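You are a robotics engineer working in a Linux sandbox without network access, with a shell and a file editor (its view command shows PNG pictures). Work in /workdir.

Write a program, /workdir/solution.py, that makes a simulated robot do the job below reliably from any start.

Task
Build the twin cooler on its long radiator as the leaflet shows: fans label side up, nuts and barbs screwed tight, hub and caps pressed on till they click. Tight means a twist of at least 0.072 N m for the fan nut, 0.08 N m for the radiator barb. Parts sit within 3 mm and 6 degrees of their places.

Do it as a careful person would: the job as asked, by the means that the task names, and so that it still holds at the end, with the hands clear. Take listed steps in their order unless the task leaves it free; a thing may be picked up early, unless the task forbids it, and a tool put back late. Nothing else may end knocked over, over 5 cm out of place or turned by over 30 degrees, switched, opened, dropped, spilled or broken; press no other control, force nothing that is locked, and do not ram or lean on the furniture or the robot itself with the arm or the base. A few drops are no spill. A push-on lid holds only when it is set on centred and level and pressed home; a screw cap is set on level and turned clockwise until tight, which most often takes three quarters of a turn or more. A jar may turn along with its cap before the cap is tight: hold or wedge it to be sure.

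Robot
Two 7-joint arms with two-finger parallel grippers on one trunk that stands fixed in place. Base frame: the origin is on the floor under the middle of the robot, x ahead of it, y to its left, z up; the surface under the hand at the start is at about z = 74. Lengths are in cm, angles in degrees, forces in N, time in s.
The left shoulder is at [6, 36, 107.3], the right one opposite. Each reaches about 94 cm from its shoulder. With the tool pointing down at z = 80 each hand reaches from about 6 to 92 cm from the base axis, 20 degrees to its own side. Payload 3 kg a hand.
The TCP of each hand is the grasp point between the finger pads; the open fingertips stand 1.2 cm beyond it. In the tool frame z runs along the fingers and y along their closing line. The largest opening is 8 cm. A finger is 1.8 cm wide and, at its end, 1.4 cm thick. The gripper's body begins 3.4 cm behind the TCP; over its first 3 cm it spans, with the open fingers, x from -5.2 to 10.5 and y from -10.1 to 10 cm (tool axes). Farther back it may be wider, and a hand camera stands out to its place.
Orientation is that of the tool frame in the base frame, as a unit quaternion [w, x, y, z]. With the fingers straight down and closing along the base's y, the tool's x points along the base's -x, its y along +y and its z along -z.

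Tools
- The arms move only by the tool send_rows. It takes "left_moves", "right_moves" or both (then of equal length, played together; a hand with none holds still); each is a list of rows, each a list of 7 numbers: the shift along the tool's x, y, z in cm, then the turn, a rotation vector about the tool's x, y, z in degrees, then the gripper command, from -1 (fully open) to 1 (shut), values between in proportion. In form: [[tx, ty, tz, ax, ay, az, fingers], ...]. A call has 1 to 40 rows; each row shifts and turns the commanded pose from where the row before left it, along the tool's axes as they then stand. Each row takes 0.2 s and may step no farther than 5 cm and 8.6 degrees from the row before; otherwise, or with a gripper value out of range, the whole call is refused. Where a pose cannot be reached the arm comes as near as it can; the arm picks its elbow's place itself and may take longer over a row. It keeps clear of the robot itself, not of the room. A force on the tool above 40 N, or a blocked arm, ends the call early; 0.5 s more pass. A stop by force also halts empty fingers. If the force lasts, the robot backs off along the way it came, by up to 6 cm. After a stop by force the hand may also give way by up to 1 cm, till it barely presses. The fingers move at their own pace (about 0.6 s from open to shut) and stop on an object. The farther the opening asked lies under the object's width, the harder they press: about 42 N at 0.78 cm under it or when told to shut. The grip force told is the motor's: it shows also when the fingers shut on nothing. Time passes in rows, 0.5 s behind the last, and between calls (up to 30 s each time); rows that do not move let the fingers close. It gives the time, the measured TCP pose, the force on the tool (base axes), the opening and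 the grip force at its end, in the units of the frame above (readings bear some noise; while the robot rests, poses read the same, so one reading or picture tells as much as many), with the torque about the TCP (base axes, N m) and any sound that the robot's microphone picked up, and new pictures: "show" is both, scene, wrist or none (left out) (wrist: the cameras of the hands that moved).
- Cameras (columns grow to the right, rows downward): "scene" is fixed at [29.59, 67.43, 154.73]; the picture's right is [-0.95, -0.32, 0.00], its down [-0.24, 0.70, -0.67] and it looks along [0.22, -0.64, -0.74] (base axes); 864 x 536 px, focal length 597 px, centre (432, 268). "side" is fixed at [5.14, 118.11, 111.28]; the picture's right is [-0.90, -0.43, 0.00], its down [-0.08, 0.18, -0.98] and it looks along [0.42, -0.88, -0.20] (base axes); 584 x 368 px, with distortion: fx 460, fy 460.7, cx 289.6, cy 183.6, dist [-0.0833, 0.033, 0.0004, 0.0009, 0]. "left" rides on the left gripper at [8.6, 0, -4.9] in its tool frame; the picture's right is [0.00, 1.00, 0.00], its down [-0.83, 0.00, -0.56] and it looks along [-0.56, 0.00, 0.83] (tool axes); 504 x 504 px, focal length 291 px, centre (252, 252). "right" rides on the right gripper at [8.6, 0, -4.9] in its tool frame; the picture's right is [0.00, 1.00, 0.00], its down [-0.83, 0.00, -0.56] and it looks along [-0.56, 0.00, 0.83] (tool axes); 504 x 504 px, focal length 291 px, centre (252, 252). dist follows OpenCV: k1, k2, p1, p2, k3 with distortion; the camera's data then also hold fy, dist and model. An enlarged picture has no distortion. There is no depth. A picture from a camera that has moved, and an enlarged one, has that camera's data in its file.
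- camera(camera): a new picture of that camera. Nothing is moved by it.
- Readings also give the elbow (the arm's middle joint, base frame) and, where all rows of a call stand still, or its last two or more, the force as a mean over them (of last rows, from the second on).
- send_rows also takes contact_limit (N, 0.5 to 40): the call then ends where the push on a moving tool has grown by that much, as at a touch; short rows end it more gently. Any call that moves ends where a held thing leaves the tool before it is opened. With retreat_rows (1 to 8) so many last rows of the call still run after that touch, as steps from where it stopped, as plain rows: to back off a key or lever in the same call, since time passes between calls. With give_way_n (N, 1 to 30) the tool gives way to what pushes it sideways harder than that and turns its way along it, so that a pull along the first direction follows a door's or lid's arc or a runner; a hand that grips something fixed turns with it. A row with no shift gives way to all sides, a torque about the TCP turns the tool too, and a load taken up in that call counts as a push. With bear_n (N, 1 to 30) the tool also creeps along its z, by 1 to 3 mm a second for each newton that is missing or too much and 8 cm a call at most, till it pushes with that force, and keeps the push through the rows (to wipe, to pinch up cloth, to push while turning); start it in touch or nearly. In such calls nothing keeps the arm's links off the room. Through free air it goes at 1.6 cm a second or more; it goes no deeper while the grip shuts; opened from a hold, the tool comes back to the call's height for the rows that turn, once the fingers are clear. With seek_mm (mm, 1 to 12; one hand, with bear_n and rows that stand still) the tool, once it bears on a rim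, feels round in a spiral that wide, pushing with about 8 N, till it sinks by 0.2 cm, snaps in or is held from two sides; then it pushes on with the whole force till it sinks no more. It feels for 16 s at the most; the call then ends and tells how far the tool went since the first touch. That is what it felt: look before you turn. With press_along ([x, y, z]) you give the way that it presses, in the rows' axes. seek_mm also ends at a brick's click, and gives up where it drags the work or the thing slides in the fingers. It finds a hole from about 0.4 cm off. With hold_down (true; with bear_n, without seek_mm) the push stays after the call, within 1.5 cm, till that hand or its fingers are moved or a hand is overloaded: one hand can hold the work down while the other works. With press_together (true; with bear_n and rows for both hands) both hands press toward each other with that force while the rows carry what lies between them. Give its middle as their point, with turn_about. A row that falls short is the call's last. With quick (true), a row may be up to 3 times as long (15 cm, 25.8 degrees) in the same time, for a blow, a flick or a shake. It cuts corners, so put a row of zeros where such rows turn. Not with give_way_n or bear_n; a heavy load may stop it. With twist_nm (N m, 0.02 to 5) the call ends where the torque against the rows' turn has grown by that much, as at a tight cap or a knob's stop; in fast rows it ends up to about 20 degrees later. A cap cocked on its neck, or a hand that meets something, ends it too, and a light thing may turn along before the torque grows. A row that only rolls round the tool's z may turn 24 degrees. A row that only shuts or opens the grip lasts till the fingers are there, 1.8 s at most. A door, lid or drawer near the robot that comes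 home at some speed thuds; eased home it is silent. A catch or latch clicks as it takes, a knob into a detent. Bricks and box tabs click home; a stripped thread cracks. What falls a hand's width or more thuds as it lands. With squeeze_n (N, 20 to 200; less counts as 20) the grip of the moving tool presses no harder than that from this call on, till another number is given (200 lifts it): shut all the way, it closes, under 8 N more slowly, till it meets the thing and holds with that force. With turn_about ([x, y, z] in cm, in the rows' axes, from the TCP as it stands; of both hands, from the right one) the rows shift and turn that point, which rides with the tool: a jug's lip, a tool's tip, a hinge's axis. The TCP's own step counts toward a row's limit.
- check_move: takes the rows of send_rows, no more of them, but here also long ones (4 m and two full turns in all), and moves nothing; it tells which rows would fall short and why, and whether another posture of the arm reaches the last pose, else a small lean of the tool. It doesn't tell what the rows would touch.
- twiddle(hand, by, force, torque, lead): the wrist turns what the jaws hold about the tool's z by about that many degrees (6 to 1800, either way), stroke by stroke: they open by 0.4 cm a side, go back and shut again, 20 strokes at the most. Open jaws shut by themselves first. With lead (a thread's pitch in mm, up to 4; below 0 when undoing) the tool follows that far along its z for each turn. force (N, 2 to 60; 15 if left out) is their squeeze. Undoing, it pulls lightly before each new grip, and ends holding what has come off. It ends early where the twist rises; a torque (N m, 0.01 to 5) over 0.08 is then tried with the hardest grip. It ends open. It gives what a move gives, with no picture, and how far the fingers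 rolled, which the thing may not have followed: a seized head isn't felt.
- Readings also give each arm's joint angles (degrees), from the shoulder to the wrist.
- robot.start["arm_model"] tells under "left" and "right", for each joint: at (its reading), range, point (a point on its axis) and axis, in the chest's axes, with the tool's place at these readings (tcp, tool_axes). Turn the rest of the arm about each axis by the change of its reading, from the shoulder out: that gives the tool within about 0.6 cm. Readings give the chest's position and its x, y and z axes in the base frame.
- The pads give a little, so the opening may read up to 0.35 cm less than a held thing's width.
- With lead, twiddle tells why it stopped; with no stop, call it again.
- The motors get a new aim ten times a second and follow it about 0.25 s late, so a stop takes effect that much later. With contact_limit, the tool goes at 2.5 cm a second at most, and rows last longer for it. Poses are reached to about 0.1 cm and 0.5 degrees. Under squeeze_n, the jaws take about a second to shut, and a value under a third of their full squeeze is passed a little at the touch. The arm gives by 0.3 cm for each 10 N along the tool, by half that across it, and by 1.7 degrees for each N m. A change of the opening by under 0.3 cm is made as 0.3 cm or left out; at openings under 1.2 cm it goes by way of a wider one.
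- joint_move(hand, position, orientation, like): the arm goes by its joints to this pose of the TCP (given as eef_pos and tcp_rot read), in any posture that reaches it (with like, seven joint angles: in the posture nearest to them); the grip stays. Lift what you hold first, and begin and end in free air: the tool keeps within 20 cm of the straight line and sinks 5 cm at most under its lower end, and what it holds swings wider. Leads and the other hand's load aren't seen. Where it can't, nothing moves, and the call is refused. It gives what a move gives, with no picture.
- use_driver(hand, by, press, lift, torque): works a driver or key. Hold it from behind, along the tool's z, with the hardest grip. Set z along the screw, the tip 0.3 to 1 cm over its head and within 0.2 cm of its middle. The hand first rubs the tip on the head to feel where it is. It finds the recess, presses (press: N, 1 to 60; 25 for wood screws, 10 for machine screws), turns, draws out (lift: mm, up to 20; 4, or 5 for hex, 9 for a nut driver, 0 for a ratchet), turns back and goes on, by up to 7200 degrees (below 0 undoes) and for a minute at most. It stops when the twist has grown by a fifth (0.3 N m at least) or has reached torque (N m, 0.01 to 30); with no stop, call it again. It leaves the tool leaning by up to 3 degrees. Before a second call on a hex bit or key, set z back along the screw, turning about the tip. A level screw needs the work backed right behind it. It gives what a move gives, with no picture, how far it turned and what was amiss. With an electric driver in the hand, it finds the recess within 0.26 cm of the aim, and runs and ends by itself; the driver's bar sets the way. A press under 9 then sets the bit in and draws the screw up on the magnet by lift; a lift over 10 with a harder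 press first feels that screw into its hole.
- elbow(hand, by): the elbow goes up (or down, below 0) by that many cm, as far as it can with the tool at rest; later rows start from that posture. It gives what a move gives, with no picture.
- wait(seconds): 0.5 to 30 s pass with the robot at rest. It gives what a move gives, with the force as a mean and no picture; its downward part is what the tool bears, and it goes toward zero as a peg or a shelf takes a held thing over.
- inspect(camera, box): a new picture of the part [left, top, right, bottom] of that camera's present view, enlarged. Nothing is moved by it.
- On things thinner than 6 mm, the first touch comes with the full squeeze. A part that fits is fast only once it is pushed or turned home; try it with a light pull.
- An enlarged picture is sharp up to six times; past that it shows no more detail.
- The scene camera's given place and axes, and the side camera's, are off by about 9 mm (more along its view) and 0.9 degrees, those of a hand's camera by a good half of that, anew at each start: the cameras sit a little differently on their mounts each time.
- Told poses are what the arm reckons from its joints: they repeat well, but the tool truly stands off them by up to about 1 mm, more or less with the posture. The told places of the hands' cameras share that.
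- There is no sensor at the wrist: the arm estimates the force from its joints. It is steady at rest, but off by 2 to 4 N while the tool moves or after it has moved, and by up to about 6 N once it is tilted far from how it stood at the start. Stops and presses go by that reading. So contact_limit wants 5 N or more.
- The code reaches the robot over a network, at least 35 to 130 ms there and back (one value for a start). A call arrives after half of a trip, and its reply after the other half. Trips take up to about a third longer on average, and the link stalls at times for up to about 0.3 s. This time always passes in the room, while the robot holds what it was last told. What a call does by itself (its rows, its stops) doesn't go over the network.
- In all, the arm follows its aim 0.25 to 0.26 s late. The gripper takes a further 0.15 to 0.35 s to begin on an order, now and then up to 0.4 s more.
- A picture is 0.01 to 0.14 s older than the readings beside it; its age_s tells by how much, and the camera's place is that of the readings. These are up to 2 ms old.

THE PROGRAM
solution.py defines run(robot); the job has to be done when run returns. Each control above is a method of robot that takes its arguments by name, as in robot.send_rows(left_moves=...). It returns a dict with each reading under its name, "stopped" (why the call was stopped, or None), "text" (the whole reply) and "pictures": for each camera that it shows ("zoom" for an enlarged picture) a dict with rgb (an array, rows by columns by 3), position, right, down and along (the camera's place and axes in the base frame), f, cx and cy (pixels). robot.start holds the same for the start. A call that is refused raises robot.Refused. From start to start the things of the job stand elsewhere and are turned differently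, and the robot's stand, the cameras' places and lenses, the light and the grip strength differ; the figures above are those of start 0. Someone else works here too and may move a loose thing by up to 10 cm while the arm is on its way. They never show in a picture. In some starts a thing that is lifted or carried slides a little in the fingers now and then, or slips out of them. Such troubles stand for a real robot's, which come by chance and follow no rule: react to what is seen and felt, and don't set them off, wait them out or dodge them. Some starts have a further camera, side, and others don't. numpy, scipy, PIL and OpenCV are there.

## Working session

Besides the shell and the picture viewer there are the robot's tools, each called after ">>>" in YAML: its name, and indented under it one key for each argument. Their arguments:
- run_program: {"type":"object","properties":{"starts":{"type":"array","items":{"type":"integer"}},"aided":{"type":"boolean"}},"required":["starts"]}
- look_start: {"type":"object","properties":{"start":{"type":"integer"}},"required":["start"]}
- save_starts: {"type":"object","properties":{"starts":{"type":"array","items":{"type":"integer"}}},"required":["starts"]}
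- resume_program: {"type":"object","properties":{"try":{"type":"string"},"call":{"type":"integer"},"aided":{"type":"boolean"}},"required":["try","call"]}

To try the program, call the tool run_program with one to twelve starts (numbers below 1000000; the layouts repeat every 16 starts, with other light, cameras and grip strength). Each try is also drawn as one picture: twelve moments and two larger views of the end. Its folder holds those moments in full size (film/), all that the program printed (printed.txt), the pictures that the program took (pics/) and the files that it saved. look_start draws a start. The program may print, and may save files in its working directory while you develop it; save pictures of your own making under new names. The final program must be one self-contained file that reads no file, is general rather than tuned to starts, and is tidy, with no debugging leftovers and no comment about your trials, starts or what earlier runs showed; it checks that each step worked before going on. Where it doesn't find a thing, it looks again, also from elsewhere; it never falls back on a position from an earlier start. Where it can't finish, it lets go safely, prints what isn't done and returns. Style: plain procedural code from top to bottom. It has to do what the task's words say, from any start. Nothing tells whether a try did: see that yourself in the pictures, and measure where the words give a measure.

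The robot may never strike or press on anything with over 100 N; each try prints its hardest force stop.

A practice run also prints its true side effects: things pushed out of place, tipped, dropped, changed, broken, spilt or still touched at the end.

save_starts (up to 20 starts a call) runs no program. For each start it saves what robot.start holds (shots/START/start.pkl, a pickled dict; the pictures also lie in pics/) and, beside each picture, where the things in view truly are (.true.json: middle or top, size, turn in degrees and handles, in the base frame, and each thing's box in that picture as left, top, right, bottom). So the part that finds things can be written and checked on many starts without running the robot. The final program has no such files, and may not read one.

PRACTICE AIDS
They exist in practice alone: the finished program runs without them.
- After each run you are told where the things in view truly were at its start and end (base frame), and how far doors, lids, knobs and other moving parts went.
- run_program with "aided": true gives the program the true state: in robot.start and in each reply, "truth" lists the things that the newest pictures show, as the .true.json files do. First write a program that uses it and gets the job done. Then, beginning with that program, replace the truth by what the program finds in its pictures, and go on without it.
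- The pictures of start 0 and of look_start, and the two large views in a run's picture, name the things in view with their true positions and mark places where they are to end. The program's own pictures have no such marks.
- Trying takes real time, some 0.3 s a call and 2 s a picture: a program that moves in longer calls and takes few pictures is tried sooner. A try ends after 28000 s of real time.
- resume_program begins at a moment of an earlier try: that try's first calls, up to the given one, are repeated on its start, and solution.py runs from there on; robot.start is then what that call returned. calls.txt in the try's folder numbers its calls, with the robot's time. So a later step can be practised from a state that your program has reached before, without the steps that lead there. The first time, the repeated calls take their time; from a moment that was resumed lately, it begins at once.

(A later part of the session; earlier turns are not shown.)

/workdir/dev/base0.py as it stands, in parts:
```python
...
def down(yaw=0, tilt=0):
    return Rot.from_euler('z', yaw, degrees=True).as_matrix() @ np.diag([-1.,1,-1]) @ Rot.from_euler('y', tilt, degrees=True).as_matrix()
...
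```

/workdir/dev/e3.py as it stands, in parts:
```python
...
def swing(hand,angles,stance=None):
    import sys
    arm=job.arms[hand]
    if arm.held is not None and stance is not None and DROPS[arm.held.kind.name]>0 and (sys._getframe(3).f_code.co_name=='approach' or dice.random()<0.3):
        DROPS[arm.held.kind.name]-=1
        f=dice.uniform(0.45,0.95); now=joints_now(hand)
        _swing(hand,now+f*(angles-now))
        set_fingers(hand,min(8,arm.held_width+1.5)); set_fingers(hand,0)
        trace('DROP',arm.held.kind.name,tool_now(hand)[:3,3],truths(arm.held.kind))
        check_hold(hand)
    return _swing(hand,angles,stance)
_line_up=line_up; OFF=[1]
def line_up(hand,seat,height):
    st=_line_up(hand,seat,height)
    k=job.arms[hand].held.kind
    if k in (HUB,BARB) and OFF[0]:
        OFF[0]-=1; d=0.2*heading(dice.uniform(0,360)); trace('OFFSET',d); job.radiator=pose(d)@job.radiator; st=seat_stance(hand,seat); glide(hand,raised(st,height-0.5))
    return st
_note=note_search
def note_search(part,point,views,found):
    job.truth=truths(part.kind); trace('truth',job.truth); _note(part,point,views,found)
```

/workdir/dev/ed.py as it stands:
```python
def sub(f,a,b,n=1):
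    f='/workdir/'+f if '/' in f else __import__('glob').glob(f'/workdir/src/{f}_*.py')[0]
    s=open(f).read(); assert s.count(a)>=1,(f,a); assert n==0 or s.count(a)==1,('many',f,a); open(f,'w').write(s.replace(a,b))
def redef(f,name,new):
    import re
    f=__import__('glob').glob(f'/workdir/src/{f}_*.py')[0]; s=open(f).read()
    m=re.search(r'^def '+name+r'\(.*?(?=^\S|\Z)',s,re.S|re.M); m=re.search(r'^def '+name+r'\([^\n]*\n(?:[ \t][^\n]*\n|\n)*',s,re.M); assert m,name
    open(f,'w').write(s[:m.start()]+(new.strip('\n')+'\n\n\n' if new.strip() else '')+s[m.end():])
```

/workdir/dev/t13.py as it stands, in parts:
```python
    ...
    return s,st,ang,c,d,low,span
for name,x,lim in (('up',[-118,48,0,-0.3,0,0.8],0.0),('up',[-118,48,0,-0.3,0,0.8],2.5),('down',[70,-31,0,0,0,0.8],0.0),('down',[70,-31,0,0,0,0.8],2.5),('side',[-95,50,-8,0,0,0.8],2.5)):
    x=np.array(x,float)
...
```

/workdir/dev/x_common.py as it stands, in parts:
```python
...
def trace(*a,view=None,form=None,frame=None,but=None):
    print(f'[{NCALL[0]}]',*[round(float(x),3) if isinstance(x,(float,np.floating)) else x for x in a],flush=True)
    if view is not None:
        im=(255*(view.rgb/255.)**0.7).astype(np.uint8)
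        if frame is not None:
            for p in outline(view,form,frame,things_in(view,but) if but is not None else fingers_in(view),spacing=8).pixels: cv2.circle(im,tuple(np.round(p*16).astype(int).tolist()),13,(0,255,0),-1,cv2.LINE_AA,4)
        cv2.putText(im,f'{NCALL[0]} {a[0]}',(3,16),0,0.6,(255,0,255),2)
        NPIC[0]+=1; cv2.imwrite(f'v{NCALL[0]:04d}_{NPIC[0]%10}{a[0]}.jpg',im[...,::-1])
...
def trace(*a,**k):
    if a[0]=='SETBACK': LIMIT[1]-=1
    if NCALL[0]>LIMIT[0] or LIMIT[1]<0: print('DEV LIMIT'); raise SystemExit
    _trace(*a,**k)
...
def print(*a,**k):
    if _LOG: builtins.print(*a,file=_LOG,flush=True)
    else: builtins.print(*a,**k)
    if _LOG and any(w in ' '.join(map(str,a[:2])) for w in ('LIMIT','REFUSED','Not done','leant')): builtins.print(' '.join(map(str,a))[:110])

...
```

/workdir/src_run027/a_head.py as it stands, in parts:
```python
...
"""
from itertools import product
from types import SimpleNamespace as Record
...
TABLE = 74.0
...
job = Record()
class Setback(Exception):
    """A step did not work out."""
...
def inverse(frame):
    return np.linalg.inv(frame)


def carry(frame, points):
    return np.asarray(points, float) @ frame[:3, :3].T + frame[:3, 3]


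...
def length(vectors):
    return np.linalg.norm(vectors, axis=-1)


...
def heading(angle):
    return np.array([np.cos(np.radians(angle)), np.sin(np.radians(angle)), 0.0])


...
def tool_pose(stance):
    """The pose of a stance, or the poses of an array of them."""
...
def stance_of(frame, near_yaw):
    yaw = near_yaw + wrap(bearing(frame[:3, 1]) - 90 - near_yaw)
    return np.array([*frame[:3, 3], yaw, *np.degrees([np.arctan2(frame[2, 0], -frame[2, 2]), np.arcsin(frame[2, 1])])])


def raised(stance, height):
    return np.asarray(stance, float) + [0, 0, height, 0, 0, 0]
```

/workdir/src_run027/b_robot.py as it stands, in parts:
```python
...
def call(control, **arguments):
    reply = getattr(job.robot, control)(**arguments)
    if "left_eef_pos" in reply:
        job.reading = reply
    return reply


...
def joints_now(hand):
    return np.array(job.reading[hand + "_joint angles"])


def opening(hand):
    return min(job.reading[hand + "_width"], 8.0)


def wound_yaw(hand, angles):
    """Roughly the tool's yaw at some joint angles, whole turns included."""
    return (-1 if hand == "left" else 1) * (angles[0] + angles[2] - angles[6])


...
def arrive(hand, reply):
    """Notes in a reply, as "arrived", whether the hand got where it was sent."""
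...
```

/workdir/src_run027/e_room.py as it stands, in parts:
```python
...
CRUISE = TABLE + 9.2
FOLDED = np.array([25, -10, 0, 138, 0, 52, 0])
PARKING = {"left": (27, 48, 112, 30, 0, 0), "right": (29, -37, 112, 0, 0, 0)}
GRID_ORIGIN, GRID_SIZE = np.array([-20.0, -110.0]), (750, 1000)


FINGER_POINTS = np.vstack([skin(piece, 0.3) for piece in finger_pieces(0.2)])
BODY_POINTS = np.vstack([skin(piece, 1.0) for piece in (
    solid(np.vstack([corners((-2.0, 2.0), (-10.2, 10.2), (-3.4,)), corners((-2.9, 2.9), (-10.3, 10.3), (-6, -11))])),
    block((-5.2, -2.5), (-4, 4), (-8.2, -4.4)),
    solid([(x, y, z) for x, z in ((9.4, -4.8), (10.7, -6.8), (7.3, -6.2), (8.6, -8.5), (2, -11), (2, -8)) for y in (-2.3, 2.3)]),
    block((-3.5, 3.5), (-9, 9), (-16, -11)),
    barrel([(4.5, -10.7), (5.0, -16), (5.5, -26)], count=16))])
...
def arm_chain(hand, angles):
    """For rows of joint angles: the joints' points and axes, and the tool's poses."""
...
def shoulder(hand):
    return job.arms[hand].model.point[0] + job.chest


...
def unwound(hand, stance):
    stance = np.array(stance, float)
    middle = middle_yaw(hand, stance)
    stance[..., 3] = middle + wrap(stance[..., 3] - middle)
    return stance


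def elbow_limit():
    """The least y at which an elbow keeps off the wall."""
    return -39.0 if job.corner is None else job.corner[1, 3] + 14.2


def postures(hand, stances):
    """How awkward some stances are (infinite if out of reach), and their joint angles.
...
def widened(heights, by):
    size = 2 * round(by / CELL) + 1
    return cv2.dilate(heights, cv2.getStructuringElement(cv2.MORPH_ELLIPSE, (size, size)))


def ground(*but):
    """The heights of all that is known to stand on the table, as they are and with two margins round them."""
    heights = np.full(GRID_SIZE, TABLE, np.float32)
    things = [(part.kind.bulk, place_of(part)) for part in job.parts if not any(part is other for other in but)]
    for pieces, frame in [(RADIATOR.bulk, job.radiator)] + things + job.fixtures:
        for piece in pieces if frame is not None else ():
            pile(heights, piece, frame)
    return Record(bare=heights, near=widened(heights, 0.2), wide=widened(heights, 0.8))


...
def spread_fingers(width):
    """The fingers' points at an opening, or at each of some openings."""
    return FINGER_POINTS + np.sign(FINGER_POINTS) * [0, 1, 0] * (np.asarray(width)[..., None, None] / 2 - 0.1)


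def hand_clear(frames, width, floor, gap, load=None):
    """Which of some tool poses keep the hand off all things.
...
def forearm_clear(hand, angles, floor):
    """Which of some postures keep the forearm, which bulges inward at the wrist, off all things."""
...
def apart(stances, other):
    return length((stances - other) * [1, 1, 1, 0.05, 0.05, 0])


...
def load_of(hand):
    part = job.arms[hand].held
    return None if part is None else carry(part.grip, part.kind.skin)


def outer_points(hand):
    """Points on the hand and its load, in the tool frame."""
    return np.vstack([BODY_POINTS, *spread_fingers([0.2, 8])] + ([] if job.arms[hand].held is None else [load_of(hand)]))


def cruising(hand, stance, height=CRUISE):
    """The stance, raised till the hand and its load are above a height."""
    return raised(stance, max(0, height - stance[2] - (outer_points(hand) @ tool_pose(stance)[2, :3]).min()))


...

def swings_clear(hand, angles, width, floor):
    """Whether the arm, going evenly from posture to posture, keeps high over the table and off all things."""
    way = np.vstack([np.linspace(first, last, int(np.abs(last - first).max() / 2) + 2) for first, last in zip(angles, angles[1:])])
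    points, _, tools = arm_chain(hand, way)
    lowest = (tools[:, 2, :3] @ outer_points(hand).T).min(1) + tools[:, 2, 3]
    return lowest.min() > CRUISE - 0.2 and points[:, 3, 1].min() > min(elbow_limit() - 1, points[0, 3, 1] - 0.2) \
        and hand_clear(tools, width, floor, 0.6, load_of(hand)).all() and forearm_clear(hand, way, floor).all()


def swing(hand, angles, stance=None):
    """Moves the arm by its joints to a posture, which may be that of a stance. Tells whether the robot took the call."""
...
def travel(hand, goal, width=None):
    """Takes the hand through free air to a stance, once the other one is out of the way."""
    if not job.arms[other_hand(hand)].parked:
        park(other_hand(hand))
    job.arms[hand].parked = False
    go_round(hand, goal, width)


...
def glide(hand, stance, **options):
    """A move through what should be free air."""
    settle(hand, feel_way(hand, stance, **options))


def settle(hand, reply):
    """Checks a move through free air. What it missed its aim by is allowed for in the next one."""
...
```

```bash
cd /workdir && python3 - <<'EOF'
s=open('dev/t13.py').read()
s=s[:s.index("for name,x,lim in")]
s+='''
import sys
solidp=len(sys.argv)>1
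if solidp:
    _bd=board_dist
    def board_dist(P):
        q=carry(inverse(Lf),P); n=carry(toB,P)[...,2]
        return length(np.stack([np.maximum(0,n),np.maximum(0,np.abs(q[...,1])-21),np.maximum(0,q[...,0]-16.5)],-1))-0.2*(np.abs(q[...,1])<21)*(n<0)*(q[...,0]<16.5)
BP=BODY_POINTS[::2]
_ev=ev
def ev(X):
    s,st,ang,c,d,low,span=_ev(X); F=tool_pose(st); w=span+0.8+2*np.abs(X[:,4])
    FP=spread_fingers(w); z=(FP@F[:,2,:3,None])[...,0]+F[:,2,3,None]-TABLE
    hi=np.maximum(np.where(FP[...,1]>0,z,9).min(1),np.where(FP[...,1]<0,z,9).min(1))
    P=FP@F[:,:3,:3].transpose(0,2,1)+F[:,None,:3,3]
    pts,_,_=arm_chain(h,ang); far=length(F[:,:3,3]-21.5*F[:,:3,2]-shoulder(h))
    return s-5*np.maximum(0,hi-0.65)-np.where(np.isfinite(c),0,far-75)-3*np.maximum(0,1-board_dist(P).min(1)),st,ang,c,d,low,span
for yaw in range(-120,221,30):
  for tilt in (-25,25,50):
    x=np.array([yaw,tilt,0,0,0,0.8],float)
    for it in range(22):
        X=np.clip(x+rng.normal(0,1,(120,6))*[12,8,4,.3,1.5,.2]*0.88**it,(yaw-25,-60,-16,-0.55,-3,0.3),(yaw+25,72,16,0.55,3,1.3)); X[0]=x
        s,st,ang,c,d,low,span=ev(X); i=s.argmax(); x=X[i]
    if s[i]>0.2: print(round(s[i],2),st[i].round(1),x[3:].round(2),ang[i].round(0),round(c[i],1),'near',BP[d[i].argmin()].round(1),'low %.2f span %.2f'%(low[i],span[i]))
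'''
open('dev/t13b.py','w').write(s)
EOF
(python3 dev/t13b.py > /tmp/o1 & python3 dev/t13b.py solid > /tmp/o2; wait); cat /tmp/o1; echo solid; cat /tmp/o2
```

```text
1.56 [  90.   -26.    75.8 -116.2   51.9   -0.1] [-0.55 -0.05  1.28] [ 0. 84.  0. 36. 63. 52. 78.] 4.4 near [ 9.6 -2.3 -5.1] low 0.46 span 1.73
1.1 [  89.9  -26.1   75.6 -118.4   45.3   -1.9] [-0.06  0.03  1.3 ] [ 1. 83. -0. 37. 55. 50. 87.] 4.2 near [ 2.1 -8.3 -3.8] low 0.07 span 1.75
1.52 [  89.5  -25.7   75.9 -116.7   50.6   -3.6] [-0.55  0.6   1.3 ] [ 0. 84. -0. 37. 61. 54. 83.] 4.3 near [ 9.6 -2.3 -5.1] low 0.32 span 1.73
1.34 [  89.7  -25.9   75.7 -115.    51.1   -0.7] [-0.41  0.34  1.3 ] [ 0. 84.  0. 36. 62. 54. 79.] 4.3 near [ 9.6 -2.3 -5.1] low 0.35 span 1.73
1.35 [  89.8  -25.9   75.8 -115.    52.3    0.1] [-0.55  0.2   1.3 ] [ 0. 84. -0. 36. 63. 53. 77.] 4.3 near [ 9.6 -2.3 -5.1] low 0.47 span 1.73
0.75 [ 89.3 -25.7  75.6  67.1 -33.4  -2.2] [-0.06 -0.71  1.3 ] [  3.  82.  -0.  36.  39.  51. -87.] 4.0 near [-5.2  4.  -5.7] low 0.06 span 1.73
0.71 [ 89.1 -25.6  75.7  65.5 -33.8  -0.1] [-0.03 -0.95  1.3 ] [  2.  82.  -0.  36.  39.  52. -85.] 4.0 near [-5.2  4.  -5.7] low 0.21 span 1.73
solid
1.22 [  90.3  -26.2   75.7 -118.7   50.4   -1.1] [-0.33 -0.41  1.3 ] [ 0. 84.  0. 36. 62. 51. 82.] 4.4 near [ 9.6 -2.3 -5.1] low 0.25 span 1.75
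1.3 [  90.3  -26.1   75.8 -118.1   51.9   -0.1] [-0.54 -0.42  1.3 ] [ 0. 84. -0. 36. 64. 51. 79.] 4.3 near [ 9.6 -2.3 -5.1] low 0.46 span 1.74
1.1 [  89.8  -25.9   75.8 -115.    52.2    0. ] [-0.55  0.2   1.3 ] [ 0. 84.  0. 36. 63. 53. 77.] 4.4 near [ 9.6 -2.3 -5.1] low 0.48 span 1.73
0.45 [ 90.3 -26.5  75.5 235.   48.6  -0.6] [-0.01 -0.66  1.3 ] [ 2. 79. -0. 46. 64. 42. 82.] 3.1 near [ 1.2 -9.2 -3.4] low 0.05 span 1.77
0.51 [ 90.4 -26.4  75.6 235.   48.6  -3.3] [-0.28 -0.7   1.3 ] [ 1. 81. -0. 42. 62. 45. 86.] 3.6 near [ 2.1 -8.3 -3.8] low 0.06 span 1.77
```

```bash
cd /workdir && cat dev/ed.py && cat > /tmp/e1.py <<'EOF'
exec(open('/workdir/dev/ed.py').read())
sub('e','''GRID_ORIGIN, GRID_SIZE = np.array([-20.0, -110.0]), (750, 1000)


FINGER''','''GRID_ORIGIN, GRID_SIZE = np.array([-20.0, -110.0]), (750, 1000)
SIDESTEPS = np.array([np.zeros(6)] + [[*(far * heading(way)), 0, 0, 0] for far in (1.5, 3, 5, 7) for way in (180, 90, 270, 135, 225)])

FINGER''')
sub('e','''    return Record(bare=heights, near=widened(heights, 0.2), wide=widened(heights, 0.8))
''','''    return with_margins(heights, 0.2, 0.8)
''')
sub('e','''def ground(*but):
    """The heights of all that is known to stand on the table, as they are and with two margins round them."""''','''def with_margins(heights, near, wide):
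    """A height map as it is, with a margin for the fingers, and with one for the rest of the arm."""
    return Record(bare=heights, near=widened(heights, near), wide=widened(heights, wide))


def ground(*but):
    """The heights of all that is known to stand on the table."""''')
redef('e','routes','''def roomy(hand, stance, floor):
    """The stance, or the nearest one beside it at which the hand is clear."""
    stances = stance + SIDESTEPS
    return stances[hand_clear(tool_pose(stances), 8, floor, 0.6, load_of(hand)).argmax()]


def routes(hand, goal, floor):
    """Ways to get over a goal, the plainest first: a stance above the hand, and the postures from there on.

    Both ends keep away from the wall and the leaflet. The roundabout ways draw the arm in and turn the wrist there."""
    start, ends, floor = job.arms[hand].stance, [], with_margins(floor.bare, 3.8, 3.8)
    for height in (0.3, 2, 4, 7, 11, 17, 24, 29):
        up, over = (roomy(hand, cruising(hand, stance, CRUISE + height), floor) for stance in (start, goal))
        costs, (first, middle, last) = postures(hand, unwound(hand, [up, raised((up + over) / 2, 2), over]))
        if apart(up, start) < 0.01 or not np.isfinite(costs[0]):
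            up, first = ends[-1][:2] if ends else (start, joints_now(hand))
        if np.isfinite(costs[2]):
            ends.append((up, first, last))
            if height < 10:
                yield up, [first, last]
                yield from [(up, [first, middle, last])] if np.isfinite(costs[1]) else []
    for share in (0, 0.3, 0.6, 1):
        for up, first, last in ends:
            for turn in (0, -20, 20) if share else (0,):
                pulls = [share * (FOLDED + [turn, 0, 0, 0, 0, 0, end[6]] - end) for end in (first, last)]
                yield up, [first, first + pulls[0], last + pulls[1], last] if share else [first, last]
''')
redef('e','swings_clear','''def swings_clear(hand, angles, width, floor, airy):
    """Whether the arm, going evenly from posture to posture, keeps high over the table and off all things.

    airy: the height map with the wider margin that the hand keeps in a swing."""
    way = np.vstack([np.linspace(first, last, int(np.abs(last - first).max() / 2) + 2) for first, last in zip(angles, angles[1:])])
    points, _, tools = arm_chain(hand, way)
    lowest = (tools[:, 2, :3] @ outer_points(hand).T).min(1) + tools[:, 2, 3]
    return lowest.min() > CRUISE - 0.2 and points[:, 3, 1].min() > min(elbow_limit() - 1, points[0, 3, 1] - 0.2) \\
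        and hand_clear(tools[1:], width, airy, 0.6, load_of(hand)).all() and forearm_clear(hand, way[1:], floor).all()
''')
redef('e','swing','''def swing(hand, angles):
    """Moves the arm by its joints to a posture. Tells whether the robot took the call."""
    arm = job.arms[hand]
    stance = stance_of(arm_chain(hand, angles[None])[2][0], wound_yaw(hand, angles))
    x, y, z, w = Rotation.from_matrix(tool_pose(stance)[:3, :3]).as_quat().tolist()
    try:
        reply = call("joint_move", hand=hand, position=stance[:3].tolist(), orientation=[w, x, y, z], like=angles.tolist())
    except job.robot.Refused as refusal:
        trace("REFUSED", hand, stance, angles, str(refusal)[:200])
        return False
    arm.stance, arm.command = stance, tool_pose(stance)
    if np.abs(joints_now(hand) - angles).max() > 15: trace("posture off", joints_now(hand) - angles, angles)
    arrive(hand, reply)
    settle(hand, reply)
    return True
''')
redef('e','go_round','''def set_off(hand, up, angles, width):
    """Rises, steps aside and makes the first swing of a route. Tells whether the robot took that."""
    arm = job.arms[hand]
    for stance in (raised(arm.stance, up[2] - arm.stance[2]), up):
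        if apart(stance, arm.stance) > 0.01:
            glide(hand, stance, width=width)
    return swing(hand, angles[1])


def go_round(hand, goal, width):
    """Rises straight up, swings over the goal, high enough for wherever the radiator may be, and sinks straight down."""
    arm, floor, goal = job.arms[hand], ground(), unwound(hand, goal)
    airy, span = with_margins(floor.bare, 2.4, 2.4), max(opening(hand), width or 0)
    ways = islice((way for way in routes(hand, goal, floor) if swings_clear(hand, way[1], span, floor, airy)), 5)
    angles = next((angles for up, angles in ways if set_off(hand, up, angles, width)), None)
    if angles is None or not all(swing(hand, posture) for posture in angles[2:]):
        job.snags.append(Record(hand=hand, stance=goal, size=6))
        raise Setback(f"there is no free way for the {hand} hand")
    if length((goal - arm.stance)[:2]) > 0.5:
        glide(hand, raised(goal, arm.stance[2] - goal[2]), contact_limit=12)
    low = cruising(hand, goal)[2] > goal[2] + 0.01
    if arm.stance[2] > goal[2] + 0.2 or (width is not None and arm.fingers != 1 - width / 4):
        glide(hand, goal, width=width, **({"contact_limit": 12} if low else {}))
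''')
sub('a','from itertools import product','from itertools import islice, product')
EOF
python3 /tmp/e1.py; cat dev/leaf0.py | head -20; grep -n "yaw\b" src/e_room.py | head
```

```text
def sub(f,a,b,n=1):
    f='/workdir/'+f if '/' in f else __import__('glob').glob(f'/workdir/src/{f}_*.py')[0]
    s=open(f).read(); assert s.count(a)>=1,(f,a); assert n==0 or s.count(a)==1,('many',f,a); open(f,'w').write(s.replace(a,b))
def redef(f,name,new):
    import re
    f=__import__('glob').glob(f'/workdir/src/{f}_*.py')[0]; s=open(f).read()
    m=re.search(r'^def '+name+r'\(.*?(?=^\S|\Z)',s,re.S|re.M); m=re.search(r'^def '+name+r'\([^\n]*\n(?:[ \t][^\n]*\n|\n)*',s,re.M); assert m,name
    open(f,'w').write(s[:m.start()]+(new.strip('\n')+'\n\n\n' if new.strip() else '')+s[m.end():])
exec(open('/workdir/dev/off.py').read())
def calib(L):
    for h in HANDS:
        V=[Record(**vars(v)) for t,v in L if t in('fingers','fingerz') and v.hand==h]; V=[V[0],V[1],V[2],V[4]]
        for v in V: v.tool=np.eye(4)
        job.arms[h].mount,at,fits=DRAWN_MOUNT,DRAWN_MOUNT[:3,3],[]
        starts=[pose(at*share) for share in np.arange(0.86,1.15,0.02)]
        for _,frame in search(V[0],pads_shape(V[0]),starts,2.2,grain=0.05,level=False)[:3]:
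            for some,reach in ((V[:1],0.2),(V,0.15)): frame,score=refine(some,pads_shape,frame,[0.5]*3+[0.4]*3,reach,prior=pose(at))
            fits.append((score,frame))
        score,frame=best_of(fits); job.arms[h].mount=pose(at)@inverse(frame)@DRAWN_MOUNT
def loadc(s):
    L=load(f'/workdir/runs/007_start{s}'); f=f'/workdir/dev/mount{s}.pkl'
    for t,v in L: v.held=None
    if not os.path.exists(f): calib(L); pickle.dump({h:job.arms[h].mount for h in HANDS},open(f,'wb'))
    for h,m in pickle.load(open(f,'rb')).items(): job.arms[h].mount=m
    return L
38:def middle_yaw(hand, point):
39:    """The yaw at which the last joint is in the middle of its range."""
45:    middle = middle_yaw(hand, stance)
60:    goals, swing = tool_pose(stances), middle_yaw(hand, stances) - 45 * side
245:    stance = stance_of(arm_chain(hand, angles[None])[2][0], wound_yaw(hand, angles))
```

```bash
cd /workdir; wc -l src/*.py; cat build.sh; cat src/a_head.py src/b_robot.py
```

```text
    92 src/a_head.py
   155 src/b_robot.py
   244 src/c_fit.py
   173 src/d_parts.py
   333 src/e_room.py
   263 src/f_survey.py
   382 src/g_look.py
   310 src/h_handle.py
   253 src/i_fit.py
  2205 total
#!/bin/bash
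# usage: build.sh extra_files...   (concatenates src/*.py and the extras)
cd /workdir; cat src/*.py "$@" > solution.py
"""Builds the twin cooler: barbs, hub, shrouds, fans, guards, nuts and caps, in the leaflet's order.

Lengths are in cm and angles in degrees. A pose is a 4 x 4 matrix. A stance is the tool's
(x, y, z, yaw, tilt, roll): yaw about the vertical, tilt about the closing line (camera side up if positive).
"""
from itertools import islice, product
from types import SimpleNamespace as Record

import cv2
import numpy as np
from scipy.spatial import ConvexHull
from scipy.spatial.transform import Rotation

HANDS = ("left", "right")
TABLE = 74.0
UP = np.array([0.0, 0.0, 1.0])

job = Record()


class Setback(Exception):
    """A step did not work out."""


# ---------------------------------------------------------------- poses

def pose(point=(0, 0, 0), turn=(0, 0, 0)):
    result = np.eye(4)
    result[:3, :3] = Rotation.from_rotvec(np.radians(turn)).as_matrix()
    result[:3, 3] = point
    return result


def flat(x, y, z, yaw=0.0):
    return pose((x, y, z), (0, 0, yaw))


def inverse(frame):
    return np.linalg.inv(frame)


def carry(frame, points):
    return np.asarray(points, float) @ frame[:3, :3].T + frame[:3, 3]


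def turn_of(frame):
    return np.degrees(Rotation.from_matrix(frame[:3, :3]).as_rotvec())


def length(vectors):
    return np.linalg.norm(vectors, axis=-1)


def unit(vectors):
    return vectors / np.maximum(length(vectors), 1e-9)[..., None]


def wrap(angle, period=360.0):
    return (angle + period / 2) % period - period / 2


def bearing(vector):
    return np.degrees(np.arctan2(vector[1], vector[0]))


def heading(angle):
    return np.array([np.cos(np.radians(angle)), np.sin(np.radians(angle)), 0.0])


def lean(frame):
    """The angle between a frame's z axis and the vertical."""
    return np.degrees(np.arccos(np.clip(frame[2, 2], -1, 1)))


def tool_pose(stance):
    """The pose of a stance, or the poses of an array of them."""
    stance = np.asarray(stance, float)
    result = np.tile(np.eye(4), (*stance.shape[:-1], 1, 1))
    result[..., :3, :3] = Rotation.from_euler("ZXY", stance[..., [3, 5, 4]] + [0, 0, 180], degrees=True).as_matrix()
    result[..., :3, 3] = stance[..., :3]
    return result


def stance_of(frame, near_yaw):
    yaw = near_yaw + wrap(bearing(frame[:3, 1]) - 90 - near_yaw)
    return np.array([*frame[:3, 3], yaw, *np.degrees([np.arctan2(frame[2, 0], -frame[2, 2]), np.arcsin(frame[2, 1])])])


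def raised(stance, height):
    return np.asarray(stance, float) + [0, 0, height, 0, 0, 0]


# ---------------------------------------------------------------- arms and cameras

DRAWN_MOUNT = pose((8.58, 0, -4.84), (0, -34.21, 0)) @ pose(turn=(0, 0, 90))


def call(control, **arguments):
    reply = getattr(job.robot, control)(**arguments)
    if "left_eef_pos" in reply:
        job.reading = reply
    return reply


def tool_now(hand):
    w, x, y, z = job.reading[hand + "_tcp_rot"]
    return pose(job.reading[hand + "_eef_pos"], Rotation.from_quat([x, y, z, w]).as_rotvec(degrees=True))


def other_hand(hand):
    return HANDS[hand == HANDS[0]]


def joints_now(hand):
    return np.array(job.reading[hand + "_joint angles"])


def opening(hand):
    return min(job.reading[hand + "_width"], 8.0)


def wound_yaw(hand, angles):
    """Roughly the tool's yaw at some joint angles, whole turns included."""
    return (-1 if hand == "left" else 1) * (angles[0] + angles[2] - angles[6])


def resync(hand, frame=None):
    """Takes the measured pose as the commanded one."""
    arm = job.arms[hand]
    arm.command = tool_now(hand) if frame is None else frame
    arm.stance = stance_of(arm.command, wound_yaw(hand, joints_now(hand)))


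def between(start, end, step=4.7, turn=8.0):
    """Evenly spaced stances from start (left out) to end."""
    change = np.asarray(end, float) - start
    count = max(1, int(np.ceil(max(length(change[:3]) / step, length(change[3:]) / turn))))
    return [start + change * (i + 1) / count for i in range(count)]


def rows_through(frame, stances, fingers):
    rows = []
    for stance in stances:
        goal = tool_pose(stance)
        change = inverse(frame) @ goal
        rows.append([round(float(v), 4) for v in (*change[:3, 3], *turn_of(change), fingers)])
        frame = goal
    return rows


def move(hand, *stances, step=4.7, width=None, **options):
    """Goes through the stances in straight lines. Returns the last reply."""
    arm = job.arms[hand]
    if width is not None:
        arm.fingers = 1 - min(width, 8) / 4
    way = []
    for stance in stances:
        last = way[-1] if way else arm.stance
        way += between(last, stance, step) if length(stance - last) > 1e-6 else []
    way = way or [arm.stance]
    while way:
        part, way = way[:40], way[40:]
        reply = call("send_rows", **{hand + "_moves": rows_through(arm.command, part, arm.fingers)}, **options)
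        arm.stance, arm.command = part[-1], tool_pose(part[-1])
        if not arrive(hand, reply):
            break
    return reply


def arrive(hand, reply):
    """Notes in a reply, as "arrived", whether the hand got where it was sent."""
    miss = inverse(job.arms[hand].command) @ tool_now(hand)
    reply["arrived"] = not reply["stopped"] and length(miss[:3, 3]) < 1.2 and length(turn_of(miss)) < 4
    if not reply["arrived"]:
        if "as much as was asked" not in (reply["stopped"] or ""): trace("NOT ARRIVED", hand, six(miss), reply[hand + "_ft_force"], extra(reply))
        resync(hand)
    return reply["arrived"]


def set_fingers(hand, width, **options):
    return move(hand, job.arms[hand].stance, width=width, **options)


def view_from(hand, picture):
    axes = np.column_stack([picture["right"], picture["down"], picture["along"]])
    told = pose(picture["position"], Rotation.from_matrix(axes).as_rotvec(degrees=True))
    return Record(hand=hand, rgb=picture["rgb"], f=picture["f"], tool=told @ inverse(DRAWN_MOUNT),
                  centre=np.array([picture["cx"], picture["cy"]]) - 0.5, opening=opening(hand),
                  held=job.arms[hand].held if hand in job.arms else None)


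def camera_of(view):
    return view.tool @ job.arms[view.hand].mount


def project(view, points):
    """The pixels of points given in the base frame, and their depths."""
    local = carry(inverse(camera_of(view)), points)
    depth = np.maximum(local[..., 2], 0.1)
    return local[..., :2] / depth[..., None] * view.f + view.centre, depth


def ray(view, pixel):
    return camera_of(view)[:3, :3] @ [*((pixel - view.centre) / view.f), 1]


def on_level(view, pixel, height):
    eye, direction = camera_of(view)[:3, 3], ray(view, pixel)
    return eye + direction * (height - eye[2]) / direction[2]


def look(hand):
    return view_from(hand, call("camera", camera=hand)["pictures"][hand])


def zoom(hand, points, margin=0.5):
    """An enlarged picture of the points and a margin round them."""
    wide = job.arms[hand].lens
    wide.tool = tool_now(hand)
    pixels, depths = project(wide, points)
    size = wide.rgb.shape[0]
    low, high = np.clip(pixels.min(0), 0, size), np.clip(pixels.max(0), 0, size)
    half = int(np.clip(max(high - low) / 2 + margin * wide.f / depths.min(), size / 12, size / 2))
    u, v = np.clip((low + high) / 2, half, size - half).astype(int).tolist()
    box = [u - half, v - half, u + half, v + half]
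    return view_from(hand, call("inspect", camera=hand, box=box)["pictures"]["zoom"])


def aimed(hand, point, distance, yaw, tilt):
    """The stance from which the hand's camera looks straight at a point."""
    spot = carry(tool_pose((0, 0, 0, yaw, tilt, 0)) @ job.arms[hand].mount, (0, 0, distance))
    return np.array([*(point - spot), yaw, tilt, 0])


def wake(robot):
    job.robot, job.reading, job.arms = robot, robot.start, {}
    job.chest = np.array(robot.start["chest position"])
    job.radiator, job.corner, job.parts, job.misses, job.snags, job.stale = None, None, [], [], [], True
    job.fixtures = [([UNSEEN], np.eye(4))]
    for hand in HANDS:
        lens = view_from(hand, robot.start["pictures"][hand])
        model = Record(**{name: np.array(value) for name, value in robot.start["arm_model"][hand].items()})
        job.arms[hand] = Record(stance=np.zeros(6), fingers=-1.0, mount=DRAWN_MOUNT, lens=lens, model=model,
                                held=None, parked=False, calibrated=False)
        resync(hand, lens.tool)
```

```bash
cd /workdir; cat src/e_room.py
```

```text
# ---------------------------------------------------------------- reach and clearance

CELL = 0.2
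CRUISE = TABLE + 9.2
FOLDED = np.array([25, -10, 0, 138, 0, 52, 0])
PARKING = {"left": (27, 48, 112, 30, 0, 0), "right": (29, -37, 112, 0, 0, 0)}
GRID_ORIGIN, GRID_SIZE = np.array([-20.0, -110.0]), (750, 1000)
SIDESTEPS = np.array([np.zeros(6)] + [[*(far * heading(way)), 0, 0, 0] for far in (1.5, 3, 5, 7) for way in (180, 90, 270, 135, 225)])

FINGER_POINTS = np.vstack([skin(piece, 0.3) for piece in finger_pieces(0.2)])
BODY_POINTS = np.vstack([skin(piece, 1.0) for piece in (
    solid(np.vstack([corners((-2.0, 2.0), (-10.2, 10.2), (-3.4,)), corners((-2.9, 2.9), (-10.3, 10.3), (-6, -11))])),
    block((-5.2, -2.5), (-4, 4), (-8.2, -4.4)),
    solid([(x, y, z) for x, z in ((9.4, -4.8), (10.7, -6.8), (7.3, -6.2), (8.6, -8.5), (2, -11), (2, -8)) for y in (-2.3, 2.3)]),
    block((-3.5, 3.5), (-9, 9), (-16, -11)),
    barrel([(4.5, -10.7), (5.0, -16), (5.5, -26)], count=16))])
BALL = unit(corners(*[(-1, -0.4, 0.4, 1)] * 3))


def arm_chain(hand, angles):
    """For rows of joint angles: the joints' points and axes, and the tool's poses."""
    model = job.arms[hand].model
    turn, shift, points, axes = Rotation.identity(len(angles)), np.zeros((len(angles), 3)), [], []
    for point, axis, change in zip(model.point, model.axis, np.radians(angles - model.at).T):
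        points.append(turn.apply(point) + shift)
        axes.append(turn.apply(unit(axis)))
        joint = Rotation.from_rotvec(axes[-1] * change[:, None])
        turn, shift = joint * turn, joint.apply(shift - points[-1]) + points[-1]
    tools = np.tile(np.eye(4), (len(angles), 1, 1))
    tools[:, :3, :3], tools[:, :3, 3] = turn.as_matrix() @ model.tool_axes.T, turn.apply(model.tcp) + shift + job.chest
    return np.stack(points, 1) + job.chest, np.stack(axes, 1), tools


def shoulder(hand):
    return job.arms[hand].model.point[0] + job.chest


def middle_yaw(hand, point):
    """The yaw at which the last joint is in the middle of its range."""
    return bearing((np.asarray(point)[..., :2] - shoulder(hand)[:2]).T) + (-45 if hand == "left" else 45)


def unwound(hand, stance):
    stance = np.array(stance, float)
    middle = middle_yaw(hand, stance)
    stance[..., 3] = middle + wrap(stance[..., 3] - middle)
    return stance


def elbow_limit():
    """The least y at which an elbow keeps off the wall."""
    return -39.0 if job.corner is None else job.corner[1, 3] + 14.2


def postures(hand, stances):
    """How awkward some stances are (infinite if out of reach), and their joint angles.

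    The elbow is straight up, or swung in as far as the wall needs."""
    model, side = job.arms[hand].model, -1 if hand == "left" else 1
    goals, swing = tool_pose(stances), middle_yaw(hand, stances) - 45 * side
    angles, cramped = np.tile([0.0, 10, 0, 110, 0, 60, 0], (len(stances), 1)), np.zeros(len(stances), bool)
    angles[:, 0], angles[:, 6] = side * swing, side * (swing - stances[:, 3])
    low, high = (model.range + [7, -7]).T
    low[[2, 3, 5]], high[2:4] = (-70, 36, 12), (70, 171)
    for step in range(20):
        points, axes, tools = arm_chain(hand, angles)
        intrusion = elbow_limit() - points[:, 3, 1]
        cramped = intrusion > 0 if step == 10 else cramped
        if step > 10 and not cramped.any():
            break
        turns = Rotation.from_matrix(goals[:, :3, :3] @ tools[:, :3, :3].transpose(0, 2, 1)).as_rotvec()
        miss = np.column_stack([(goals - tools)[:, :3, 3] / 30, turns, np.where(cramped, intrusion / 10, -np.radians(angles[:, 2]))])
        swivel = np.where(cramped[:, None], np.cross(axes, points[:, 3, None] - points)[..., 1] * (np.arange(7) < 3) / 10, np.eye(7)[2])
        rates = np.dstack([np.cross(axes, tools[:, None, :3, 3] - points) / 30, axes, swivel])
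        change = np.linalg.solve(rates @ rates.transpose(0, 2, 1) + 0.003 * np.eye(7), rates @ miss[..., None])[..., 0]
        angles = np.clip(angles + np.clip(np.degrees(change), -30, 30), low, high)
    costs = np.maximum(0, 1 - np.minimum(angles - low, high - angles) / 25)[:, [1, 3, 4, 5, 6]].sum(1)
    costs += np.abs(angles[:, [2, 4]]).sum(1) / 120 + np.maximum(0, 66 - angles[:, 3]) / 14
    return np.where(length(miss * [1, 1, 1, 1, 1, 1, 0.1]) < 0.004, costs, np.inf), angles


def place_of(part):
    return job.radiator @ part.seat if part.seat is not None else part.frame


def cells(points):
    index = np.round((points[..., :2] - GRID_ORIGIN) / CELL).astype(int)
    return np.clip(index[..., 0], 0, GRID_SIZE[0] - 1), np.clip(index[..., 1], 0, GRID_SIZE[1] - 1)


def pile(heights, piece, frame):
    """Raises a height map to the top of a convex piece."""
    points = carry(frame, piece.points)
    rows, columns = cells(points)
    mask = np.zeros((np.ptp(rows) + 1, np.ptp(columns) + 1), np.uint8)
    cv2.fillConvexPoly(mask, cv2.convexHull(np.column_stack([columns - columns.min(), rows - rows.min()]).astype(np.int32)), 1)
    index = np.argwhere(mask) + [rows.min(), columns.min()]
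    planes = piece.planes @ inverse(frame)
    planes = planes[planes[:, 2] > 0.2]
    tops = -((index * CELL + GRID_ORIGIN) @ planes[:, :2].T + planes[:, 3]) / planes[:, 2]
    heights[tuple(index.T)] = np.maximum(heights[tuple(index.T)], tops.min(1, initial=points[:, 2].max()))


def widened(heights, by):
    size = 2 * round(by / CELL) + 1
    return cv2.dilate(heights, cv2.getStructuringElement(cv2.MORPH_ELLIPSE, (size, size)))


def with_margins(heights, near, wide):
    """A height map as it is, with a margin for the fingers, and with one for the rest of the arm."""
    return Record(bare=heights, near=widened(heights, near), wide=widened(heights, wide))


def ground(*but):
    """The heights of all that is known to stand on the table."""
    heights = np.full(GRID_SIZE, TABLE, np.float32)
    things = [(part.kind.bulk, place_of(part)) for part in job.parts if not any(part is other for other in but)]
    for pieces, frame in [(RADIATOR.bulk, job.radiator)] + things + job.fixtures:
        for piece in pieces if frame is not None else ():
            pile(heights, piece, frame)
    return with_margins(heights, 0.2, 0.8)


def grounded(points):
    """The points, moved up or down onto the table or the broad thing that lies there."""
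    things = [(RADIATOR.bulk[:5], job.radiator)] + [(pieces[:1], frame) for pieces, frame in job.fixtures[2:]]
    things += [(part.kind.bulk, place_of(part)) for part in job.parts if part.kind.period == 90]
    feet, far = np.reshape(points, (-1, 3)) * [1, 1, 0] + TABLE * UP, 5000
    hits = [first_hits(piece, carry(inverse(frame), feet.mean(0) + far * UP), carry(inverse(frame), feet))
            for pieces, frame in things if frame is not None for piece in pieces]
    return (feet + np.outer(1 - np.minimum(np.min(hits, 0), 1), far * UP)).reshape(np.shape(points))


def headroom(heights, frames, points):
    """For each pose, the least height of its points over a height map."""
    points = points @ frames[:, :3, :3].transpose(0, 2, 1) + frames[:, None, :3, 3]
    return (points[..., 2] - heights[cells(points)]).min(1)


def spread_fingers(width):
    """The fingers' points at an opening, or at each of some openings."""
    return FINGER_POINTS + np.sign(FINGER_POINTS) * [0, 1, 0] * (np.asarray(width)[..., None, None] / 2 - 0.1)


def hand_clear(frames, width, floor, gap, load=None):
    """Which of some tool poses keep the hand off all things.

    gap: the least height of the fingers, and of the load (points in the tool frame), over what is under them."""
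    widths, chosen = np.broadcast_to(width, len(frames)), np.arange(len(frames))
    tests = [lambda some: headroom(floor.wide, frames[some], BODY_POINTS[::16]) > 0.35,
             lambda some: headroom(floor.near, frames[some], spread_fingers(widths[some])) > gap,
             lambda some: headroom(floor.wide, frames[some], BODY_POINTS) > 0.35]
    if load is not None:
        tests.append(lambda some: headroom(floor.wide, frames[some], load) > gap)
    for test in tests:
        chosen = np.concatenate([some[test(some)] for some in np.array_split(chosen, len(chosen) // 100 + 1)])
    return np.isin(np.arange(len(frames)), chosen)


def forearm_clear(hand, angles, floor):
    """Which of some postures keep the forearm, which bulges inward at the wrist, off all things."""
    points, axes, _ = arm_chain(hand, angles)
    line = points[:, 4, None] + np.array([0, 0.25, 0.5, 1])[:, None] * (points[:, 3] - points[:, 4])[:, None]
    bulge = line[:, :2] + (-6 if hand == "left" else 6) * axes[:, 5, None]
    rim = (np.hstack([line, bulge])[:, :, None] + 7 * BALL).reshape(len(angles), -1, 3)
    return (rim[..., 2] > floor.wide[cells(rim)]).all(1)


def apart(stances, other):
    return length((stances - other) * [1, 1, 1, 0.05, 0.05, 0])


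def strain(hand, stances, width, floor, gap=0.02):
    """How awkward each stance is; infinite where it is out of reach, by the other arm, or the arm would touch something."""
    stances = np.asarray(stances, float).reshape(-1, 6)
    frames, costs = tool_pose(stances), np.full(len(stances), np.inf)
    ends = frames[:, None, :3, 3] - np.array([0, 18])[:, None] * frames[:, None, :3, 2]
    own, across = (length((ends - shoulder(side))[..., :2]).min(1) for side in (hand, other_hand(hand)))
    chosen = np.flatnonzero((length(stances[:, :3] - shoulder(hand)) < 100) & (across > 38))
    chosen = chosen[hand_clear(frames[chosen], np.broadcast_to(width, len(stances))[chosen], floor, gap)]
    if len(chosen):
        awkward, angles = postures(hand, stances[chosen])
        costs[chosen] = np.where(forearm_clear(hand, angles, floor), awkward, np.inf)
    snags = sum(apart(stances, snag.stance) < snag.size for snag in job.snags if snag.hand == hand)
    return costs + np.maximum(0, 48 - across) / 8 + np.maximum(0, own - across - 12) / 8 + 3 * snags


def load_of(hand):
    part = job.arms[hand].held
    return None if part is None else carry(part.grip, part.kind.skin)


def outer_points(hand):
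    """Points on the hand and its load, in the tool frame."""
    return np.vstack([BODY_POINTS, *spread_fingers([0.2, 8])] + ([] if job.arms[hand].held is None else [load_of(hand)]))


def cruising(hand, stance, height=CRUISE):
    """The stance, raised till the hand and its load are above a height."""
    return raised(stance, max(0, height - stance[2] - (outer_points(hand) @ tool_pose(stance)[2, :3]).min()))


def roomy(hand, stance, floor):
    """The stance, or the nearest one beside it at which the hand is clear."""
    stances = stance + SIDESTEPS
    return stances[hand_clear(tool_pose(stances), 8, floor, 0.6, load_of(hand)).argmax()]


def routes(hand, goal, floor):
    """Ways to get over a goal, the plainest first: a stance above the hand, and the postures from there on.

    Both ends keep away from the wall and the leaflet. The roundabout ways draw the arm in and turn the wrist there."""
    start, ends, floor = job.arms[hand].stance, [], with_margins(floor.bare, 3.8, 3.8)
    for height in (0.3, 2, 4, 7, 11, 17, 24, 29):
        up, over = (roomy(hand, cruising(hand, stance, CRUISE + height), floor) for stance in (start, goal))
        costs, (first, middle, last) = postures(hand, unwound(hand, [up, raised((up + over) / 2, 2), over]))
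        if apart(up, start) < 0.01 or not np.isfinite(costs[0]):
            up, first = ends[-1][:2] if ends else (start, joints_now(hand))
        if np.isfinite(costs[2]):
            ends.append((up, first, last))
            if height < 10:
                yield up, [first, last]
                yield from [(up, [first, middle, last])] if np.isfinite(costs[1]) else []
    for share in (0, 0.3, 0.6, 1):
        for up, first, last in ends:
            for turn in (0, -20, 20) if share else (0,):
                pulls = [share * (FOLDED + [turn, 0, 0, 0, 0, 0, end[6]] - end) for end in (first, last)]
                yield up, [first, first + pulls[0], last + pulls[1], last] if share else [first, last]


def swings_clear(hand, angles, width, floor, airy):
    """Whether the arm, going evenly from posture to posture, keeps high over the table and off all things.

    airy: the height map with the wider margin that the hand keeps in a swing."""
    way = np.vstack([np.linspace(first, last, int(np.abs(last - first).max() / 2) + 2) for first, last in zip(angles, angles[1:])])
    points, _, tools = arm_chain(hand, way)
    lowest = (tools[:, 2, :3] @ outer_points(hand).T).min(1) + tools[:, 2, 3]
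    return lowest.min() > CRUISE - 0.2 and points[:, 3, 1].min() > min(elbow_limit() - 1, points[0, 3, 1] - 0.2) \
        and hand_clear(tools[1:], width, airy, 0.6, load_of(hand)).all() and forearm_clear(hand, way[1:], floor).all()


def swing(hand, angles):
    """Moves the arm by its joints to a posture. Tells whether the robot took the call."""
    arm = job.arms[hand]
    stance = stance_of(arm_chain(hand, angles[None])[2][0], wound_yaw(hand, angles))
    x, y, z, w = Rotation.from_matrix(tool_pose(stance)[:3, :3]).as_quat().tolist()
    try:
        reply = call("joint_move", hand=hand, position=stance[:3].tolist(), orientation=[w, x, y, z], like=angles.tolist())
    except job.robot.Refused as refusal:
        trace("REFUSED", hand, stance, angles, str(refusal)[:200])
        return False
    arm.stance, arm.command = stance, tool_pose(stance)
    if np.abs(joints_now(hand) - angles).max() > 15: trace("posture off", joints_now(hand) - angles, angles)
    arrive(hand, reply)
    settle(hand, reply)
    return True


def travel(hand, goal, width=None):
    """Takes the hand through free air to a stance, once the other one is out of the way."""
    if not job.arms[other_hand(hand)].parked:
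        park(other_hand(hand))
    job.arms[hand].parked = False
    go_round(hand, goal, width)


def set_off(hand, up, angles, width):
    """Rises, steps aside and makes the first swing of a route. Tells whether the robot took that."""
    arm = job.arms[hand]
    for stance in (raised(arm.stance, up[2] - arm.stance[2]), up):
        if apart(stance, arm.stance) > 0.01:
            glide(hand, stance, width=width)
    return swing(hand, angles[1])


def go_round(hand, goal, width):
    """Rises straight up, swings over the goal, high enough for wherever the radiator may be, and sinks straight down."""
    arm, floor, goal = job.arms[hand], ground(), unwound(hand, goal)
    airy, span = with_margins(floor.bare, 2.4, 2.4), max(opening(hand), width or 0)
    ways = islice((way for way in routes(hand, goal, floor) if swings_clear(hand, way[1], span, floor, airy)), 5)
    angles = next((angles for up, angles in ways if set_off(hand, up, angles, width)), None)
    if angles is None or not all(swing(hand, posture) for posture in angles[2:]):
        job.snags.append(Record(hand=hand, stance=goal, size=6))
        raise Setback(f"there is no free way for the {hand} hand")
    if length((goal - arm.stance)[:2]) > 0.5:
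        glide(hand, raised(goal, arm.stance[2] - goal[2]), contact_limit=12)
    low = cruising(hand, goal)[2] > goal[2] + 0.01
    if arm.stance[2] > goal[2] + 0.2 or (width is not None and arm.fingers != 1 - width / 4):
        glide(hand, goal, width=width, **({"contact_limit": 12} if low else {}))


def feel_way(hand, stance, **options):
    """Moves to a stance. As a contact limit may also trip in free air, it goes on from an early stop while it gets farther."""
    for _ in range(4):
        before = tool_now(hand)[:3, 3]
        reply = move(hand, stance, **options)
        if "as much as was asked" not in (reply["stopped"] or ""):
            break
        reply["arrived"] = length(tool_now(hand)[:3, 3] - stance[:3]) < 0.4
        if reply["arrived"] or length(tool_now(hand)[:3, 3] - before) < 0.4:
            break
    return reply


def glide(hand, stance, **options):
    """A move through what should be free air."""
    settle(hand, feel_way(hand, stance, **options))


def settle(hand, reply):
    """Checks a move through free air. What it missed its aim by is allowed for in the next one."""
    arm = job.arms[hand]
    check_hold(hand)
    if not reply["arrived"]:
        job.stale = job.stale or bool(reply["stopped"])
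        raise Setback(f"the {hand} hand was stopped on its way")
    miss = inverse(arm.command) @ tool_now(hand)
    arm.command = arm.command @ pose(0.4 * miss[:3, 3], 0.4 * turn_of(miss))


def check_hold(hand):
    arm = job.arms[hand]
    if arm.held is not None and opening(hand) < max(0.06, arm.held_width - 0.55):
        part, arm.held = arm.held, None
        part.last_seen = middle_of(part.kind, tool_now(hand) @ part.grip)
        raise Setback(f"the {part.kind.name} slipped out")


def park(hand):
    go_round(hand, np.array(PARKING[hand], float), None)
    job.arms[hand].parked = True
```

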